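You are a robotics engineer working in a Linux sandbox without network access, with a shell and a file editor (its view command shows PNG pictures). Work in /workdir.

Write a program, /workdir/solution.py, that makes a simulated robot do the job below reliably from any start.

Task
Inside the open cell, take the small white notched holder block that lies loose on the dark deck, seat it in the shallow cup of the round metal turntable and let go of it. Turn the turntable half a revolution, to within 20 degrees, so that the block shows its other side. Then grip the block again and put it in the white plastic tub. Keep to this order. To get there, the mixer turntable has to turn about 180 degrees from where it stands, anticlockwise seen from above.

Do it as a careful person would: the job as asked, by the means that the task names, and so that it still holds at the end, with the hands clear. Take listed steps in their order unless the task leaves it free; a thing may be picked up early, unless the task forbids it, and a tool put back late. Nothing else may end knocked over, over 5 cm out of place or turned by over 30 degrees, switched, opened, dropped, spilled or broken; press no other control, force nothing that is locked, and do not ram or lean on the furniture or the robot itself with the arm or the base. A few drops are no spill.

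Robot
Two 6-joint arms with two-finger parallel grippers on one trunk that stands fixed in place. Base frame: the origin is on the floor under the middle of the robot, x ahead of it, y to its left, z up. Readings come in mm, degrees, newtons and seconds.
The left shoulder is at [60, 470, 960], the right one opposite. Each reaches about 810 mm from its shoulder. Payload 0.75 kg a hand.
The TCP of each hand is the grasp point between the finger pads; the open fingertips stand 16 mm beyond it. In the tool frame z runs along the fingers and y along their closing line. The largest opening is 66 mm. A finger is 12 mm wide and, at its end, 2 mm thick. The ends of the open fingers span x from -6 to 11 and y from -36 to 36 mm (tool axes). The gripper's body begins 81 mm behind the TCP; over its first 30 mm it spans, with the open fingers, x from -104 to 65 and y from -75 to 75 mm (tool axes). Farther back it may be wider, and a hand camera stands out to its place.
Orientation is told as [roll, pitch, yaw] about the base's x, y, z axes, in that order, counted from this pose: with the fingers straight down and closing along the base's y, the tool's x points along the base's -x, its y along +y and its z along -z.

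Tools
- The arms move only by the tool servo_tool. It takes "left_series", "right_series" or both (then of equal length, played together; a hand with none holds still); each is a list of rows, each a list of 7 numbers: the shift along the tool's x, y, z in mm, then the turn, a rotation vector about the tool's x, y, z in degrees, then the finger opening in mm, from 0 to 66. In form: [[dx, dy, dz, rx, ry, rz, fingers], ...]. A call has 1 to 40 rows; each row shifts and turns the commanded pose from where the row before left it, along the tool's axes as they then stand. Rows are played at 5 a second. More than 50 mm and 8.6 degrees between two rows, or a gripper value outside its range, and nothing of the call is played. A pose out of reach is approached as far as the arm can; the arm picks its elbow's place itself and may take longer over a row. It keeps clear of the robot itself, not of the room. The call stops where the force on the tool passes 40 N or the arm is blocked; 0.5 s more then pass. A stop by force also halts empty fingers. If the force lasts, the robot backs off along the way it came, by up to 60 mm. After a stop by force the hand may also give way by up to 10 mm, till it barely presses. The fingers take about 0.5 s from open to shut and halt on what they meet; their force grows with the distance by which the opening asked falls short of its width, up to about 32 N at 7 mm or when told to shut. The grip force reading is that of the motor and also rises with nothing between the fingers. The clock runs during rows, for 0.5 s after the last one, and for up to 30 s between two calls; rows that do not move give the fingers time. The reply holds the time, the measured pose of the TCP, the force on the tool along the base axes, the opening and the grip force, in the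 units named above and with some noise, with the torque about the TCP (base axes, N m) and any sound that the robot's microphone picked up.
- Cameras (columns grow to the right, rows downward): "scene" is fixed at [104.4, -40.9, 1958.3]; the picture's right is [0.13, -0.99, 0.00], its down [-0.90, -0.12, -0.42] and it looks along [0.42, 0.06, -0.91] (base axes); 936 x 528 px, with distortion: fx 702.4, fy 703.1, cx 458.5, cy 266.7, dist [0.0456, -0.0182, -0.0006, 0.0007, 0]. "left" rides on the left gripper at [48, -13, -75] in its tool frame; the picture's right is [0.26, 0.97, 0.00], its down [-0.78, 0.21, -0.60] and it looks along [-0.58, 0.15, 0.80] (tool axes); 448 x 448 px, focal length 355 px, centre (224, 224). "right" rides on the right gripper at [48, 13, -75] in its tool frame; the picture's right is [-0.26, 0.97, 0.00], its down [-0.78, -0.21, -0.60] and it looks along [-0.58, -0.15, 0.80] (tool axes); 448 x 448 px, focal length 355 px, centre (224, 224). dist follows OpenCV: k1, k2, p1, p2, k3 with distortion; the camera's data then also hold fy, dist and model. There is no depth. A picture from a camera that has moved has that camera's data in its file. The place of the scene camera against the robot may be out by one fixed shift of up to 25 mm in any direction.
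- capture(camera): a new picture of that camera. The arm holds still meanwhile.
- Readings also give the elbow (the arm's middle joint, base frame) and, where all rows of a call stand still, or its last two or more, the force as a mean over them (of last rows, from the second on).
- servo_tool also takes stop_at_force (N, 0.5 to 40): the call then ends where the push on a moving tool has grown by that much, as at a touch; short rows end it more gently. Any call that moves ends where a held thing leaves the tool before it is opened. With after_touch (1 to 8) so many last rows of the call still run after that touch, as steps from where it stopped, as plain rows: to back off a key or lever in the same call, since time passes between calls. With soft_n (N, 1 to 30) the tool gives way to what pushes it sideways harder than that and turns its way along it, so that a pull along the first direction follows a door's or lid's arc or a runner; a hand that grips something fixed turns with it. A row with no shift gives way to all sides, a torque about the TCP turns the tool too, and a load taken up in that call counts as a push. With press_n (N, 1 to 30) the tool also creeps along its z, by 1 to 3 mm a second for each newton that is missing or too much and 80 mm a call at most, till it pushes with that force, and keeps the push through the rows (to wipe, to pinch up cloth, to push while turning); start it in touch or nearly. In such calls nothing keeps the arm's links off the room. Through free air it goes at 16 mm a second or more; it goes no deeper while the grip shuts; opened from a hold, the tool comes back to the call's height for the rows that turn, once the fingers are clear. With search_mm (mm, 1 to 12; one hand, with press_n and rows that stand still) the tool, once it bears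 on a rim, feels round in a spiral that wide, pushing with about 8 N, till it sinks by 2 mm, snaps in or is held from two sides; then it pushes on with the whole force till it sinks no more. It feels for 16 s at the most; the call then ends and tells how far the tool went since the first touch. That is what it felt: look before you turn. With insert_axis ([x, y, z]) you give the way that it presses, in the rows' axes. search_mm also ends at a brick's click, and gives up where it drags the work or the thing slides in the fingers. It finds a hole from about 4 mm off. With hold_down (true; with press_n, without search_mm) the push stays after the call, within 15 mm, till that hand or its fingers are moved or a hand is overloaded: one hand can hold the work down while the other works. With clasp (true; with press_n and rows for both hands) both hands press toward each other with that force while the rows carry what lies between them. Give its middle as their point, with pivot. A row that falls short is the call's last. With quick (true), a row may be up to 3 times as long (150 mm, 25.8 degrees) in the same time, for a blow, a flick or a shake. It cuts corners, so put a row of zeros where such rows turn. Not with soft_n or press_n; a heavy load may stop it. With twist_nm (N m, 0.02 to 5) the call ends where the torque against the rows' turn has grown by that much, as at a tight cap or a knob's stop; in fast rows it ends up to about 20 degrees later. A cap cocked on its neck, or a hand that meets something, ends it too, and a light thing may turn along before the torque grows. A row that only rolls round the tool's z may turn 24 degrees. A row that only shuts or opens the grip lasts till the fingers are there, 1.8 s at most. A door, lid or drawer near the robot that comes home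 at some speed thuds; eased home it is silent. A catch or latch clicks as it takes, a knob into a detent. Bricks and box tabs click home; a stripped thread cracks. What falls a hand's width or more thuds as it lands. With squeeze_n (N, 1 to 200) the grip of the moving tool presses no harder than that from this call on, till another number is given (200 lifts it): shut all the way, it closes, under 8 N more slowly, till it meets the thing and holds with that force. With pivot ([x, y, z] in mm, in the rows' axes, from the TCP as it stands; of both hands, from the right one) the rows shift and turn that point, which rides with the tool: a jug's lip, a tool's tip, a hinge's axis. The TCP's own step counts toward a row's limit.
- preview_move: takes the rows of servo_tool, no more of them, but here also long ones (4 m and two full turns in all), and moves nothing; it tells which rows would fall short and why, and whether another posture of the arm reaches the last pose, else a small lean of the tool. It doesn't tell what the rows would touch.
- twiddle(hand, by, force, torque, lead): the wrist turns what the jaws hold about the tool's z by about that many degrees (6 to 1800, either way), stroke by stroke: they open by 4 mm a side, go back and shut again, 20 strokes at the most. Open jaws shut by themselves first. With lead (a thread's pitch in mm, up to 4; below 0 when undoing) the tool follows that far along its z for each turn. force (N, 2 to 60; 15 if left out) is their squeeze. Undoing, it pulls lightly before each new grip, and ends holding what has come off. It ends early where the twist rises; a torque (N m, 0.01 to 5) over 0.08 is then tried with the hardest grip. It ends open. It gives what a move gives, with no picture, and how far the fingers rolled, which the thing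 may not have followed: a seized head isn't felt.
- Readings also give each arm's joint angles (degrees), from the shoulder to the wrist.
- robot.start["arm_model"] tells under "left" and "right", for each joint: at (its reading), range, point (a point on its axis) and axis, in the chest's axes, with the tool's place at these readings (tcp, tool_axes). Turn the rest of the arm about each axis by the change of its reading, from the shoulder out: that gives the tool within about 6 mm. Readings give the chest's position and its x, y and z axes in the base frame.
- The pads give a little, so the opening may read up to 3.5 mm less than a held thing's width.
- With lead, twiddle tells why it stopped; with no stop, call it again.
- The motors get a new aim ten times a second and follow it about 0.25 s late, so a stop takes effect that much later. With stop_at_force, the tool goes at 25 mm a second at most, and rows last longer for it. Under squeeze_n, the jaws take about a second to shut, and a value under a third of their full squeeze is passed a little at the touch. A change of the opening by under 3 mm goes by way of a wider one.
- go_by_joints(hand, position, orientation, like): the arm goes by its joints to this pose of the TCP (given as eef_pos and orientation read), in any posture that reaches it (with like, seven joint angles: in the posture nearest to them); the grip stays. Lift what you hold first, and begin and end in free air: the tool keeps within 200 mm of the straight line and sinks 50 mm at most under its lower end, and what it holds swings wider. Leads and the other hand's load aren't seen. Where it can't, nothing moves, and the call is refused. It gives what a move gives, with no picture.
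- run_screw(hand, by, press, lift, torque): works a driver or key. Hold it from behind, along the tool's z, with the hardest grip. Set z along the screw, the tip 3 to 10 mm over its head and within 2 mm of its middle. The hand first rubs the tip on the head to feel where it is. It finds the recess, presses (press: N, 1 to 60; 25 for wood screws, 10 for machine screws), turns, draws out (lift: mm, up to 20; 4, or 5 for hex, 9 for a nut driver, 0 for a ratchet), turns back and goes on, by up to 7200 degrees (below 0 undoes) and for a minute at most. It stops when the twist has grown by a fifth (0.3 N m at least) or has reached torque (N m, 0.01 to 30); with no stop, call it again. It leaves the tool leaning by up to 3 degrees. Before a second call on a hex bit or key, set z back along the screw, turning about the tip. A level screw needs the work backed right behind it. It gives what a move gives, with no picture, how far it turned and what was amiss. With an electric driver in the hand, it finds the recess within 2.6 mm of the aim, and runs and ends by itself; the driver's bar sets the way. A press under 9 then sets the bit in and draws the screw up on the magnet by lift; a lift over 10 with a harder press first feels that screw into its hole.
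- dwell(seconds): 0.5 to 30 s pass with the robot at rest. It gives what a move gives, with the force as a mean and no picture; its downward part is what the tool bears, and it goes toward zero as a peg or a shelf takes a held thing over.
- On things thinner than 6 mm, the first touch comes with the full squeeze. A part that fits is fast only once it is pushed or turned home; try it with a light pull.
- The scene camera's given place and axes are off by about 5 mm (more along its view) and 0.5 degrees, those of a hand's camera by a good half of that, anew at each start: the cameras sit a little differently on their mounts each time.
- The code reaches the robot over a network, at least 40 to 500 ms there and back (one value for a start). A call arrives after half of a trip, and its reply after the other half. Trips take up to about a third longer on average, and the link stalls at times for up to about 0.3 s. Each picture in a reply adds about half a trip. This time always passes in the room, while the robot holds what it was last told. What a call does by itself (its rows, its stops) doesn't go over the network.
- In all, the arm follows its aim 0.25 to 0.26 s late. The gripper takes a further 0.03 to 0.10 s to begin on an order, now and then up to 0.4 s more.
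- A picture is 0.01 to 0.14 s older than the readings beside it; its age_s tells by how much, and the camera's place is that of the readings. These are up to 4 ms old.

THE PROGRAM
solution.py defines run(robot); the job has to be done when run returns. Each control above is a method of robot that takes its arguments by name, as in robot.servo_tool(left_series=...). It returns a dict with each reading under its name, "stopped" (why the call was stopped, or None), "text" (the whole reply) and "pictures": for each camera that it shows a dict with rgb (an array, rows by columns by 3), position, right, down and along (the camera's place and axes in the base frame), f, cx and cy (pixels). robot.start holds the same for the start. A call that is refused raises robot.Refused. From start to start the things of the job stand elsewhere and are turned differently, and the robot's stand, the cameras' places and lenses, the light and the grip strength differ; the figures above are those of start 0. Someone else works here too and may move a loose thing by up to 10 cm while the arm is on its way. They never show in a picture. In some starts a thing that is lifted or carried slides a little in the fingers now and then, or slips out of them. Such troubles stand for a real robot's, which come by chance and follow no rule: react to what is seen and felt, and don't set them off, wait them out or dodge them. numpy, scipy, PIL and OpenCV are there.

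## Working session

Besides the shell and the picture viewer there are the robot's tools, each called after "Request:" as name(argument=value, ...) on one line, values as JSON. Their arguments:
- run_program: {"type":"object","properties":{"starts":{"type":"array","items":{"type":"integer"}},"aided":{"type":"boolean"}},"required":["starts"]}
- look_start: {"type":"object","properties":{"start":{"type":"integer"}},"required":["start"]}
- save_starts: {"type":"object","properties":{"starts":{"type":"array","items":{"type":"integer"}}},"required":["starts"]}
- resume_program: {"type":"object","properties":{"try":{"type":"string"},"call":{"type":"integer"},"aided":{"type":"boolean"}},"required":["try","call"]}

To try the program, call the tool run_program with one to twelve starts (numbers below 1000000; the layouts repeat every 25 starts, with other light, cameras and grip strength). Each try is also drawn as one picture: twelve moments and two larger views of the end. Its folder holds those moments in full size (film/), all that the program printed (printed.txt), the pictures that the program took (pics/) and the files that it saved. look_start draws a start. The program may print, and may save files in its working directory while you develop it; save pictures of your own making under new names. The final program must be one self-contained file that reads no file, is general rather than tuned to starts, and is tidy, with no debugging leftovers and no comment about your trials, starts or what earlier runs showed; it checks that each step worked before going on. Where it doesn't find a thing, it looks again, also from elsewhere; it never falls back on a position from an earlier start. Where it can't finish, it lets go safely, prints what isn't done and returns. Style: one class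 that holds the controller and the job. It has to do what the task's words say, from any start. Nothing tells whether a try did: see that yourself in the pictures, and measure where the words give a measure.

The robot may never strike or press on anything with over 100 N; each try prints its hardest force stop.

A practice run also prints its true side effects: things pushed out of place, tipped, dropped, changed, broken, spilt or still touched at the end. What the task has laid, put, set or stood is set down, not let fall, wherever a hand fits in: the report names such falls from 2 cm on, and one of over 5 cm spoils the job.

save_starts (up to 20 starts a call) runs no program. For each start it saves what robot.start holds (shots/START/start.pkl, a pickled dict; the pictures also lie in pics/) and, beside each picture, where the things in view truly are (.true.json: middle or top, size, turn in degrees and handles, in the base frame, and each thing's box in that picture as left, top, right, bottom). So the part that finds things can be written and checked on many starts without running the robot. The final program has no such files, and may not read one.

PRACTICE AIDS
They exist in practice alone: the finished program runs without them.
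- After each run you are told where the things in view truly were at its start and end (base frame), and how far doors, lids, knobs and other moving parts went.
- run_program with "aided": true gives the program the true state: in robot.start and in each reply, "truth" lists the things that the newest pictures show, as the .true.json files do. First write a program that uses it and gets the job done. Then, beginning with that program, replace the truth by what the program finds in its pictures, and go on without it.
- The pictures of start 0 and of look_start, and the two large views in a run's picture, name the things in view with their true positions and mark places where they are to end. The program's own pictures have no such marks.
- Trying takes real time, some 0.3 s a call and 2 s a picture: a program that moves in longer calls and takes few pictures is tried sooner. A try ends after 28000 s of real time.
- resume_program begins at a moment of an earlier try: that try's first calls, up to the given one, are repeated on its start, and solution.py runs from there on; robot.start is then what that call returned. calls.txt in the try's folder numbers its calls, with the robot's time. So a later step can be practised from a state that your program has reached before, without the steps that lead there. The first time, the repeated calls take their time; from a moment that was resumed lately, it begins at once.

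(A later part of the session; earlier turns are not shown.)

Request:
run_program(starts=[200,201,202,203,204,205,206,207,208,209,210,211])

```text
start 200: the program ran to its end; ended at 398 s after 117 calls; force stops 0; side effects: none; picture: runs/026_start200/film.png
truly, at the start (base frame, mm): large syringe holder middle [501.0, 220.0, 916.0], turned -158.0 degrees; mixer cup top [592.0, 134.0, 936.0], turned -90.0 degrees; mixer turntable middle [593.0, 134.0, 934.0], turned to -0.0 degrees (shut 0.0, open 360.0); plastic tub middle [553.0, -162.0, 944.0], turned -11.0 degrees; folded wipe middle [512.0, -709.0, 1087.0], its own corners [[474.0, -659.0, 1085.0], [472.0, -661.0, 1086.0], [472.0, -663.0, 1086.0], [475.0, -661.0, 1087.0]], 27% lying open; loading door lock middle [379.0, -403.0, 1294.0], turned to 90.0 degrees (shut 0.0, open 90.0); loading door handle middle [347.0, -402.0, 1370.0], turned to 0.0 degrees (shut 0.0, open 90.0); loading door middle [364.0, -886.0, 1422.0], turned to 0.0 degrees (shut 0.0, open 100.0)
truly, at the end (base frame, mm): large syringe holder middle [556.0, -155.0, 920.0], turned -108.0 degrees; mixer cup top [592.0, 134.0, 936.0], turned 89.0 degrees; mixer turntable middle [593.0, 134.0, 934.0], turned to 179.6 degrees (shut 0.0, open 360.0); plastic tub middle [553.0, -162.0, 944.0], turned -11.0 degrees; loading door lock middle [379.0, -403.0, 1294.0], turned to 90.0 degrees (shut 0.0, open 90.0); loading door handle middle [347.0, -402.0, 1370.0], turned to 0.0 degrees (shut 0.0, open 90.0)
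truly, parts that move: mixer turntable turns from 0 (shut) to 360 (open) degrees: -0 at the start, -3 to 179.7 on the way, 179.6 at the end; loading door lock turns from 0 (shut) to 90 (open) degrees: 90 at the start, 90 to 90 on the way, 90 at the end; loading door handle turns from 0 (shut) to 90 (open) degrees: 0 at the start, 0 to 0 on the way, 0 at the end; loading door turns from 0 (shut) to 100 (open) degrees: 0 at the start, 0 to 0 on the way, 0 at the end
Done: find the turntable and the tub.
Done: seat the block in the cup.
The turntable has turned by 86 degrees.
The turntable has turned by 180 degrees.
Done: turn the turntable by half a revolution.
Done: put the block in the tub.

start 201: the program ran to its end; ended at 244 s after 78 calls; force stops 0; side effects: none; picture: runs/026_start201/film.png
truly, at the start (base frame, mm): large syringe holder middle [484.0, 302.0, 916.0], turned 136.0 degrees; mixer cup top [592.0, 184.0, 936.0], turned -90.0 degrees; mixer turntable middle [593.0, 184.0, 934.0], turned to -0.0 degrees (shut 0.0, open 360.0); plastic tub middle [547.0, -6.0, 944.0], turned 62.0 degrees; folded wipe middle [512.0, -659.0, 1087.0], its own corners [[474.0, -609.0, 1085.0], [472.0, -611.0, 1086.0], [472.0, -613.0, 1086.0], [475.0, -611.0, 1087.0]], 27% lying open; loading door lock middle [379.0, -353.0, 1294.0], turned to 90.0 degrees (shut 0.0, open 90.0); loading door middle [364.0, -836.0, 1422.0], turned to 0.0 degrees (shut 0.0, open 100.0); loading door handle middle [347.0, -352.0, 1370.0], turned to 0.0 degrees (shut 0.0, open 90.0)
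truly, at the end (base frame, mm): large syringe holder middle [554.0, -10.0, 920.0], turned 145.0 degrees; mixer cup top [592.0, 184.0, 936.0], turned 92.0 degrees; mixer turntable middle [593.0, 184.0, 934.0], turned to 182.2 degrees (shut 0.0, open 360.0); plastic tub middle [547.0, -6.0, 944.0], turned 62.0 degrees; folded wipe middle [512.0, -659.0, 1087.0], its own corners [[474.0, -609.0, 1085.0], [472.0, -611.0, 1086.0], [472.0, -613.0, 1086.0], [475.0, -611.0, 1087.0]], 27% lying open; loading door lock middle [379.0, -353.0, 1294.0], turned to 90.0 degrees (shut 0.0, open 90.0); loading door middle [364.0, -836.0, 1422.0], turned to 0.0 degrees (shut 0.0, open 100.0); loading door handle middle [347.0, -352.0, 1370.0], turned to 0.0 degrees (shut 0.0, open 90.0)
truly, parts that move: mixer turntable turns from 0 (shut) to 360 (open) degrees: -0 at the start, -0 to 182.2 on the way, 182.2 at the end; loading door lock turns from 0 (shut) to 90 (open) degrees: 90 at the start, 90 to 90 on the way, 90 at the end; loading door turns from 0 (shut) to 100 (open) degrees: 0 at the start, 0 to 0 on the way, 0 at the end; loading door handle turns from 0 (shut) to 90 (open) degrees: 0 at the start, 0 to 0 on the way, 0 at the end
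Done: find the turntable and the tub.
Done: seat the block in the cup.
The turntable has turned by 89 degrees.
The turntable has turned by 180 degrees.
Done: turn the turntable by half a revolution.
Done: put the block in the tub.

start 202: the program ran to its end; ended at 365 s after 112 calls; force stops 0; side effects: none; picture: runs/026_start202/film.png
truly, at the start (base frame, mm): large syringe holder middle [437.0, 194.0, 916.0], turned 55.0 degrees; mixer cup top [592.0, 184.0, 936.0], turned -90.0 degrees; mixer turntable middle [593.0, 184.0, 934.0], turned to -0.0 degrees (shut 0.0, open 360.0); plastic tub middle [570.0, -161.0, 944.0], turned 161.0 degrees; folded wipe middle [512.0, -659.0, 1087.0], its own corners [[474.0, -609.0, 1085.0], [472.0, -611.0, 1086.0], [472.0, -613.0, 1086.0], [475.0, -611.0, 1087.0]], 27% lying open; loading door lock middle [379.0, -353.0, 1294.0], turned to 90.0 degrees (shut 0.0, open 90.0); loading door middle [364.0, -836.0, 1422.0], turned to 0.0 degrees (shut 0.0, open 100.0); loading door handle middle [347.0, -352.0, 1370.0], turned to 0.0 degrees (shut 0.0, open 90.0)
truly, at the end (base frame, mm): large syringe holder middle [550.0, -150.0, 933.0], turned 14.0 degrees; mixer cup top [592.0, 184.0, 936.0], turned 87.0 degrees; mixer turntable middle [593.0, 184.0, 934.0], turned to 177.0 degrees (shut 0.0, open 360.0); plastic tub middle [570.0, -161.0, 944.0], turned 161.0 degrees; loading door lock middle [379.0, -353.0, 1294.0], turned to 90.0 degrees (shut 0.0, open 90.0); loading door handle middle [347.0, -352.0, 1370.0], turned to 0.0 degrees (shut 0.0, open 90.0)
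truly, parts that move: mixer turntable turns from 0 (shut) to 360 (open) degrees: -0 at the start, -0.1 to 177 on the way, 177 at the end; loading door lock turns from 0 (shut) to 90 (open) degrees: 90 at the start, 90 to 90 on the way, 90 at the end; loading door turns from 0 (shut) to 100 (open) degrees: 0 at the start, 0 to 0 on the way, 0 at the end; loading door handle turns from 0 (shut) to 90 (open) degrees: 0 at the start, 0 to 0 on the way, 0 at the end
Done: find the turntable and the tub.
Done: seat the block in the cup.
The turntable has turned by 85 degrees.
The turntable has turned by 176 degrees.
Done: turn the turntable by half a revolution.
Done: put the block in the tub.

start 203: the program ran to its end; ended at 224 s after 79 calls; force stops 0; side effects: none; picture: runs/026_start203/film.png
truly, at the start (base frame, mm): large syringe holder middle [433.0, 266.0, 916.0], turned 75.0 degrees; mixer cup top [542.0, 184.0, 936.0], turned -90.0 degrees; mixer turntable middle [543.0, 184.0, 934.0], turned to -0.0 degrees (shut 0.0, open 360.0); plastic tub middle [450.0, -14.0, 944.0], turned 42.0 degrees; folded wipe middle [462.0, -659.0, 1087.0], its own corners [[424.0, -609.0, 1085.0], [422.0, -611.0, 1086.0], [422.0, -613.0, 1086.0], [425.0, -611.0, 1087.0]], 27% lying open; bottle holder middle [495.0, -662.0, 1270.0], turned -90.0 degrees; loading door middle [314.0, -836.0, 1422.0], turned to 0.0 degrees (shut 0.0, open 100.0); loading door lock middle [329.0, -353.0, 1294.0], turned to 90.0 degrees (shut 0.0, open 90.0); loading door handle middle [297.0, -352.0, 1370.0], turned to 0.0 degrees (shut 0.0, open 90.0)
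truly, at the end (base frame, mm): large syringe holder middle [452.0, -16.0, 920.0], turned -48.0 degrees; mixer cup top [542.0, 184.0, 936.0], turned 91.0 degrees; mixer turntable middle [543.0, 184.0, 934.0], turned to 181.3 degrees (shut 0.0, open 360.0); plastic tub middle [450.0, -14.0, 944.0], turned 42.0 degrees; folded wipe middle [462.0, -659.0, 1087.0], its own corners [[424.0, -609.0, 1085.0], [422.0, -611.0, 1086.0], [422.0, -613.0, 1086.0], [425.0, -611.0, 1087.0]], 27% lying open; bottle holder middle [495.0, -662.0, 1270.0], turned -90.0 degrees; loading door middle [314.0, -836.0, 1422.0], turned to 0.0 degrees (shut 0.0, open 100.0); loading door lock middle [329.0, -353.0, 1294.0], turned to 90.0 degrees (shut 0.0, open 90.0); loading door handle middle [297.0, -352.0, 1370.0], turned to 0.0 degrees (shut 0.0, open 90.0)
truly, parts that move: mixer turntable turns from 0 (shut) to 360 (open) degrees: -0 at the start, -0.4 to 181.4 on the way, 181.3 at the end; loading door turns from 0 (shut) to 100 (open) degrees: 0 at the start, 0 to 0 on the way, 0 at the end; loading door lock turns from 0 (shut) to 90 (open) degrees: 90 at the start, 90 to 90 on the way, 90 at the end; loading door handle turns from 0 (shut) to 90 (open) degrees: 0 at the start, 0 to 0 on the way, 0 at the end
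Done: find the turntable and the tub.
Done: seat the block in the cup.
The turntable has turned by 93 degrees.
The turntable has turned by 181 degrees.
Done: turn the turntable by half a revolution.
Done: put the block in the tub.

start 204: the program ran to its end; ended at 267 s after 81 calls; force stops 0; side effects: none; picture: runs/026_start204/film.png
truly, at the start (base frame, mm): large syringe holder middle [376.0, 222.0, 916.0], turned -6.0 degrees; mixer cup top [542.0, 134.0, 936.0], turned -90.0 degrees; mixer turntable middle [543.0, 134.0, 934.0], turned to -0.0 degrees (shut 0.0, open 360.0); plastic tub middle [511.0, -25.0, 944.0], turned 20.0 degrees; folded wipe middle [462.0, -709.0, 1087.0], its own corners [[424.0, -659.0, 1085.0], [422.0, -661.0, 1086.0], [422.0, -663.0, 1086.0], [425.0, -661.0, 1087.0]], 27% lying open; loading door middle [314.0, -886.0, 1422.0], turned to 0.0 degrees (shut 0.0, open 100.0)
truly, at the end (base frame, mm): large syringe holder middle [495.0, -36.0, 933.0], turned -69.0 degrees; mixer cup top [542.0, 134.0, 936.0], turned 88.0 degrees; mixer turntable middle [543.0, 134.0, 934.0], turned to 178.0 degrees (shut 0.0, open 360.0); plastic tub middle [511.0, -25.0, 944.0], turned 20.0 degrees; folded wipe middle [462.0, -709.0, 1087.0], its own corners [[424.0, -659.0, 1085.0], [422.0, -661.0, 1086.0], [422.0, -663.0, 1086.0], [425.0, -661.0, 1087.0]], 27% lying open; loading door middle [314.0, -886.0, 1422.0], turned to 0.0 degrees (shut 0.0, open 100.0)
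truly, parts that move: mixer turntable turns from 0 (shut) to 360 (open) degrees: -0 at the start, -0.9 to 178.1 on the way, 178 at the end; loading door turns from 0 (shut) to 100 (open) degrees: 0 at the start, 0 to 0 on the way, 0 at the end
Done: find the turntable and the tub.
Done: seat the block in the cup.
The turntable has turned by 89 degrees.
The turntable has turned by 178 degrees.
Done: turn the turntable by half a revolution.
Done: put the block in the tub.

start 205: the program ran to its end; ended at 272 s after 96 calls; force stops 0; side effects: none; picture: runs/026_start205/film.png
truly, at the start (base frame, mm): large syringe holder middle [488.0, 234.0, 916.0], turned 173.0 degrees; mixer cup top [592.0, 184.0, 936.0], turned -90.0 degrees; mixer turntable middle [593.0, 184.0, 934.0], turned to -0.0 degrees (shut 0.0, open 360.0); plastic tub middle [456.0, -25.0, 944.0], turned 58.0 degrees; folded wipe middle [512.0, -659.0, 1087.0], its own corners [[474.0, -609.0, 1085.0], [472.0, -611.0, 1086.0], [472.0, -613.0, 1086.0], [475.0, -611.0, 1087.0]], 27% lying open; loading door lock middle [379.0, -353.0, 1294.0], turned to 90.0 degrees (shut 0.0, open 90.0); loading door middle [364.0, -836.0, 1422.0], turned to 0.0 degrees (shut 0.0, open 100.0); loading door handle middle [347.0, -352.0, 1370.0], turned to 0.0 degrees (shut 0.0, open 90.0)
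truly, at the end (base frame, mm): large syringe holder middle [457.0, -18.0, 920.0], turned 152.0 degrees; mixer cup top [592.0, 184.0, 936.0], turned 90.0 degrees; mixer turntable middle [593.0, 184.0, 934.0], turned to 180.1 degrees (shut 0.0, open 360.0); plastic tub middle [456.0, -24.0, 944.0], turned 58.0 degrees; folded wipe middle [512.0, -659.0, 1087.0], its own corners [[474.0, -609.0, 1085.0], [472.0, -611.0, 1086.0], [472.0, -613.0, 1086.0], [475.0, -611.0, 1087.0]], 27% lying open; loading door lock middle [379.0, -353.0, 1294.0], turned to 90.0 degrees (shut 0.0, open 90.0); loading door middle [364.0, -836.0, 1422.0], turned to 0.0 degrees (shut 0.0, open 100.0); left hatch lock middle [98.0, 733.0, 1150.0], turned to 0.0 degrees (shut 0.0, open 90.0); loading door handle middle [347.0, -352.0, 1370.0], turned to 0.0 degrees (shut 0.0, open 90.0)
truly, parts that move: mixer turntable turns from 0 (shut) to 360 (open) degrees: -0 at the start, -0 to 180.1 on the way, 180.1 at the end; loading door lock turns from 0 (shut) to 90 (open) degrees: 90 at the start, 90 to 90 on the way, 90 at the end; loading door turns from 0 (shut) to 100 (open) degrees: 0 at the start, 0 to 0 on the way, 0 at the end; loading door handle turns from 0 (shut) to 90 (open) degrees: 0 at the start, 0 to 0 on the way, 0 at the end; left hatch lock turns from 0 (shut) to 90 (open) degrees: 0 at the start, 0 to 0 on the way, 0 at the end
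Done: find the turntable and the tub.
Trying again: the block is not where it was.
Done: seat the block in the cup.
The turntable has turned by 91 degrees.
The turntable has turned by 180 degrees.
Done: turn the turntable by half a revolution.
Done: put the block in the tub.

start 206: the program ran to its end; ended at 282 s after 82 calls; force stops 0; side effects: none; picture: runs/026_start206/film.png
truly, at the start (base frame, mm): large syringe holder middle [463.0, 197.0, 916.0], turned -108.0 degrees; mixer cup top [592.0, 184.0, 936.0], turned -90.0 degrees; mixer turntable middle [593.0, 184.0, 934.0], turned to -0.0 degrees (shut 0.0, open 360.0); plastic tub middle [462.0, -63.0, 944.0], turned 92.0 degrees; folded wipe middle [512.0, -659.0, 1087.0], its own corners [[474.0, -609.0, 1085.0], [472.0, -611.0, 1086.0], [472.0, -613.0, 1086.0], [475.0, -611.0, 1087.0]], 27% lying open; loading door lock middle [379.0, -353.0, 1294.0], turned to 90.0 degrees (shut 0.0, open 90.0); loading door middle [364.0, -836.0, 1422.0], turned to 0.0 degrees (shut 0.0, open 100.0); loading door handle middle [347.0, -352.0, 1370.0], turned to 0.0 degrees (shut 0.0, open 90.0)
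truly, at the end (base frame, mm): large syringe holder middle [472.0, -58.0, 920.0], turned 121.0 degrees; mixer cup top [592.0, 184.0, 936.0], turned 91.0 degrees; mixer turntable middle [593.0, 184.0, 934.0], turned to 181.1 degrees (shut 0.0, open 360.0); plastic tub middle [462.0, -63.0, 944.0], turned 92.0 degrees; folded wipe middle [512.0, -659.0, 1087.0], its own corners [[474.0, -609.0, 1085.0], [472.0, -611.0, 1086.0], [472.0, -613.0, 1086.0], [475.0, -611.0, 1087.0]], 27% lying open; loading door lock middle [379.0, -353.0, 1294.0], turned to 90.0 degrees (shut 0.0, open 90.0); loading door middle [364.0, -836.0, 1422.0], turned to 0.0 degrees (shut 0.0, open 100.0); loading door handle middle [347.0, -352.0, 1370.0], turned to 0.0 degrees (shut 0.0, open 90.0)
truly, parts that move: mixer turntable turns from 0 (shut) to 360 (open) degrees: -0 at the start, -0 to 181.1 on the way, 181.1 at the end; loading door lock turns from 0 (shut) to 90 (open) degrees: 90 at the start, 90 to 90 on the way, 90 at the end; loading door turns from 0 (shut) to 100 (open) degrees: 0 at the start, 0 to 0 on the way, 0 at the end; loading door handle turns from 0 (shut) to 90 (open) degrees: 0 at the start, 0 to 0 on the way, 0 at the end
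Done: find the turntable and the tub.
Done: seat the block in the cup.
The turntable has turned by 93 degrees.
The turntable has turned by 181 degrees.
Done: turn the turntable by half a revolution.
Done: put the block in the tub.

start 207: the program ran to its end; ended at 385 s after 114 calls; force stops 0; side effects: none; picture: runs/026_start207/film.png
truly, at the start (base frame, mm): large syringe holder middle [444.0, 159.0, 916.0], turned 41.0 degrees; mixer cup top [542.0, 134.0, 936.0], turned -90.0 degrees; mixer turntable middle [543.0, 134.0, 934.0], turned to -0.0 degrees (shut 0.0, open 360.0); plastic tub middle [497.0, -81.0, 944.0], turned -146.0 degrees; folded wipe middle [462.0, -709.0, 1087.0], its own corners [[424.0, -659.0, 1085.0], [422.0, -661.0, 1086.0], [422.0, -663.0, 1086.0], [425.0, -661.0, 1087.0]], 27% lying open; loading door lock middle [329.0, -403.0, 1294.0], turned to 90.0 degrees (shut 0.0, open 90.0); loading door handle middle [297.0, -402.0, 1370.0], turned to 0.0 degrees (shut 0.0, open 90.0); loading door middle [314.0, -886.0, 1422.0], turned to 0.0 degrees (shut 0.0, open 100.0)
truly, at the end (base frame, mm): large syringe holder middle [511.0, -71.0, 920.0], turned -62.0 degrees; mixer cup top [542.0, 134.0, 936.0], turned 89.0 degrees; mixer turntable middle [543.0, 134.0, 934.0], turned to 179.4 degrees (shut 0.0, open 360.0); plastic tub middle [497.0, -81.0, 944.0], turned -146.0 degrees; loading door lock middle [329.0, -403.0, 1294.0], turned to 90.0 degrees (shut 0.0, open 90.0); loading door handle middle [297.0, -402.0, 1370.0], turned to 0.0 degrees (shut 0.0, open 90.0)
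truly, parts that move: mixer turntable turns from 0 (shut) to 360 (open) degrees: -0 at the start, -0 to 179.4 on the way, 179.4 at the end; loading door lock turns from 0 (shut) to 90 (open) degrees: 90 at the start, 90 to 90 on the way, 90 at the end; loading door handle turns from 0 (shut) to 90 (open) degrees: 0 at the start, 0 to 0 on the way, 0 at the end; loading door turns from 0 (shut) to 100 (open) degrees: 0 at the start, 0 to 0 on the way, 0 at the end
Done: find the turntable and the tub.
Done: seat the block in the cup.
The turntable has turned by 91 degrees.
The turntable has turned by 180 degrees.
Done: turn the turntable by half a revolution.
Done: put the block in the tub.

start 208: the program ran to its end; ended at 393 s after 117 calls; force stops 0; side effects: none; picture: runs/026_start208/film.png
truly, at the start (base frame, mm): large syringe holder middle [395.0, 253.0, 916.0], turned -134.0 degrees; mixer cup top [542.0, 134.0, 936.0], turned -90.0 degrees; mixer turntable middle [543.0, 134.0, 934.0], turned to -0.0 degrees (shut 0.0, open 360.0); plastic tub middle [413.0, -140.0, 944.0], turned 160.0 degrees; folded wipe middle [462.0, -709.0, 1087.0], its own corners [[424.0, -659.0, 1085.0], [422.0, -661.0, 1086.0], [422.0, -663.0, 1086.0], [425.0, -661.0, 1087.0]], 27% lying open; loading door lock middle [329.0, -403.0, 1294.0], turned to 90.0 degrees (shut 0.0, open 90.0); loading door handle middle [297.0, -402.0, 1370.0], turned to 0.0 degrees (shut 0.0, open 90.0); loading door middle [314.0, -886.0, 1422.0], turned to 0.0 degrees (shut 0.0, open 100.0)
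truly, at the end (base frame, mm): large syringe holder middle [418.0, -142.0, 920.0], turned -109.0 degrees; mixer cup top [542.0, 134.0, 936.0], turned 89.0 degrees; mixer turntable middle [543.0, 134.0, 934.0], turned to 178.7 degrees (shut 0.0, open 360.0); plastic tub middle [413.0, -140.0, 944.0], turned 160.0 degrees; loading door lock middle [329.0, -403.0, 1294.0], turned to 90.0 degrees (shut 0.0, open 90.0); loading door handle middle [297.0, -402.0, 1370.0], turned to 0.0 degrees (shut 0.0, open 90.0); left hatch lock middle [48.0, 683.0, 1150.0], turned to 0.0 degrees (shut 0.0, open 90.0)
truly, parts that move: mixer turntable turns from 0 (shut) to 360 (open) degrees: -0 at the start, -1.1 to 178.7 on the way, 178.7 at the end; loading door lock turns from 0 (shut) to 90 (open) degrees: 90 at the start, 90 to 90 on the way, 90 at the end; loading door handle turns from 0 (shut) to 90 (open) degrees: 0 at the start, 0 to 0 on the way, 0 at the end; loading door turns from 0 (shut) to 100 (open) degrees: 0 at the start, 0 to 0 on the way, 0 at the end; side shutter slides from 0 (shut) to 235 (open) mm: 0 at the start, 0 to 0 on the way, 0 at the end; left hatch lock turns from 0 (shut) to 90 (open) degrees: 0 at the start, 0 to 0 on the way, 0 at the end
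Done: find the turntable and the tub.
Trying again: the block is not where it was.
Done: seat the block in the cup.
The turntable has turned by 88 degrees.
The turntable has turned by 179 degrees.
Done: turn the turntable by half a revolution.
Done: put the block in the tub.

start 209: the program ran to its end; ended at 264 s after 83 calls; force stops 0; side effects: none; picture: runs/026_start209/film.png
truly, at the start (base frame, mm): large syringe holder middle [414.0, 172.0, 916.0], turned -63.0 degrees; mixer cup top [592.0, 134.0, 936.0], turned -90.0 degrees; mixer turntable middle [593.0, 134.0, 934.0], turned to -0.0 degrees (shut 0.0, open 360.0); plastic tub middle [484.0, -105.0, 944.0], turned 63.0 degrees; folded wipe middle [512.0, -709.0, 1087.0], its own corners [[474.0, -659.0, 1085.0], [472.0, -661.0, 1086.0], [472.0, -663.0, 1086.0], [475.0, -661.0, 1087.0]], 27% lying open; loading door lock middle [379.0, -403.0, 1294.0], turned to 90.0 degrees (shut 0.0, open 90.0); loading door handle middle [347.0, -402.0, 1370.0], turned to 0.0 degrees (shut 0.0, open 90.0); loading door middle [364.0, -886.0, 1422.0], turned to 0.0 degrees (shut 0.0, open 100.0)
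truly, at the end (base frame, mm): large syringe holder middle [470.0, -104.0, 933.0], turned 132.0 degrees; mixer cup top [592.0, 134.0, 936.0], turned 90.0 degrees; mixer turntable middle [593.0, 134.0, 934.0], turned to 179.8 degrees (shut 0.0, open 360.0); plastic tub middle [484.0, -105.0, 944.0], turned 63.0 degrees; folded wipe middle [512.0, -709.0, 1087.0], its own corners [[474.0, -659.0, 1085.0], [472.0, -661.0, 1086.0], [472.0, -663.0, 1086.0], [475.0, -661.0, 1087.0]], 27% lying open; loading door lock middle [379.0, -403.0, 1294.0], turned to 90.0 degrees (shut 0.0, open 90.0); loading door handle middle [347.0, -402.0, 1370.0], turned to 0.0 degrees (shut 0.0, open 90.0); loading door middle [364.0, -886.0, 1422.0], turned to 0.0 degrees (shut 0.0, open 100.0)
truly, parts that move: mixer turntable turns from 0 (shut) to 360 (open) degrees: -0 at the start, -1.9 to 179.8 on the way, 179.8 at the end; loading door lock turns from 0 (shut) to 90 (open) degrees: 90 at the start, 90 to 90 on the way, 90 at the end; loading door handle turns from 0 (shut) to 90 (open) degrees: 0 at the start, 0 to 0 on the way, 0 at the end; loading door turns from 0 (shut) to 100 (open) degrees: 0 at the start, 0 to 0 on the way, 0 at the end
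Done: find the turntable and the tub.
Done: seat the block in the cup.
The turntable has turned by 89 degrees.
The turntable has turned by 180 degrees.
Done: turn the turntable by half a revolution.
Done: put the block in the tub.

start 210: the program ran to its end; ended at 369 s after 118 calls; force stops 0; side effects: none; picture: runs/026_start210/film.png
truly, at the start (base frame, mm): large syringe holder middle [521.0, 201.0, 916.0], turned -32.0 degrees; mixer cup top [642.0, 134.0, 936.0], turned -90.0 degrees; mixer turntable middle [643.0, 134.0, 934.0], turned to -0.0 degrees (shut 0.0, open 360.0); plastic tub middle [662.0, -231.0, 944.0], turned -12.0 degrees; loading door lock middle [429.0, -403.0, 1294.0], turned to 90.0 degrees (shut 0.0, open 90.0); loading door handle middle [397.0, -402.0, 1370.0], turned to 0.0 degrees (shut 0.0, open 90.0); folded wipe middle [562.0, -709.0, 1087.0], its own corners [[524.0, -659.0, 1085.0], [522.0, -661.0, 1086.0], [522.0, -663.0, 1086.0], [525.0, -661.0, 1087.0]], 27% lying open; loading door middle [414.0, -886.0, 1422.0], turned to 0.0 degrees (shut 0.0, open 100.0)
truly, at the end (base frame, mm): large syringe holder middle [636.0, -226.0, 933.0], turned -160.0 degrees; mixer cup top [642.0, 134.0, 936.0], turned 88.0 degrees; mixer turntable middle [643.0, 134.0, 934.0], turned to 177.9 degrees (shut 0.0, open 360.0); plastic tub middle [662.0, -231.0, 944.0], turned -12.0 degrees; loading door lock middle [429.0, -403.0, 1294.0], turned to 90.0 degrees (shut 0.0, open 90.0); loading door handle middle [397.0, -402.0, 1370.0], turned to 0.0 degrees (shut 0.0, open 90.0)
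truly, parts that move: mixer turntable turns from 0 (shut) to 360 (open) degrees: -0 at the start, -0.5 to 177.9 on the way, 177.9 at the end; loading door lock turns from 0 (shut) to 90 (open) degrees: 90 at the start, 90 to 90 on the way, 90 at the end; loading door handle turns from 0 (shut) to 90 (open) degrees: 0 at the start, 0 to 0 on the way, 0 at the end; loading door turns from 0 (shut) to 100 (open) degrees: 0 at the start, 0 to 0 on the way, 0 at the end
Done: find the turntable and the tub.
Done: seat the block in the cup.
The turntable has turned by 89 degrees.
The turntable has turned by 178 degrees.
Done: turn the turntable by half a revolution.
Done: put the block in the tub.

start 211: the program ran to its end; ended at 368 s after 113 calls; force stops 0; side effects: none; picture: runs/026_start211/film.png
truly, at the start (base frame, mm): large syringe holder middle [458.0, 409.0, 916.0], turned 29.0 degrees; mixer cup top [592.0, 184.0, 936.0], turned -90.0 degrees; mixer turntable middle [593.0, 184.0, 934.0], turned to -0.0 degrees (shut 0.0, open 360.0); plastic tub middle [551.0, -111.0, 944.0], turned -117.0 degrees; folded wipe middle [512.0, -659.0, 1087.0], its own corners [[474.0, -609.0, 1085.0], [472.0, -611.0, 1086.0], [472.0, -613.0, 1086.0], [475.0, -611.0, 1087.0]], 27% lying open; bottle holder middle [545.0, -662.0, 1270.0], turned -90.0 degrees; loading door lock middle [379.0, -353.0, 1294.0], turned to 90.0 degrees (shut 0.0, open 90.0); loading door middle [364.0, -836.0, 1422.0], turned to 0.0 degrees (shut 0.0, open 100.0); loading door handle middle [347.0, -352.0, 1370.0], turned to 0.0 degrees (shut 0.0, open 90.0)
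truly, at the end (base frame, mm): large syringe holder middle [571.0, -86.0, 920.0], turned -59.0 degrees; mixer cup top [592.0, 184.0, 936.0], turned 91.0 degrees; mixer turntable middle [593.0, 184.0, 934.0], turned to 181.3 degrees (shut 0.0, open 360.0); plastic tub middle [551.0, -111.0, 944.0], turned -116.0 degrees; loading door lock middle [379.0, -353.0, 1294.0], turned to 90.0 degrees (shut 0.0, open 90.0); loading door handle middle [347.0, -352.0, 1370.0], turned to 0.0 degrees (shut 0.0, open 90.0); left hatch lock middle [98.0, 733.0, 1150.0], turned to 0.0 degrees (shut 0.0, open 90.0)
truly, parts that move: mixer turntable turns from 0 (shut) to 360 (open) degrees: -0 at the start, -0.8 to 181.4 on the way, 181.3 at the end; loading door lock turns from 0 (shut) to 90 (open) degrees: 90 at the start, 90 to 90 on the way, 90 at the end; loading door turns from 0 (shut) to 100 (open) degrees: 0 at the start, 0 to 0 on the way, 0 at the end; loading door handle turns from 0 (shut) to 90 (open) degrees: 0 at the start, 0 to 0 on the way, 0 at the end; left hatch lock turns from 0 (shut) to 90 (open) degrees: 0 at the start, 0 to 0 on the way, 0 at the end
Done: find the turntable and the tub.
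Done: seat the block in the cup.
The turntable has turned by 86 degrees.
The turntable has turned by 181 degrees.
Done: turn the turntable by half a revolution.
Done: put the block in the tub.
```

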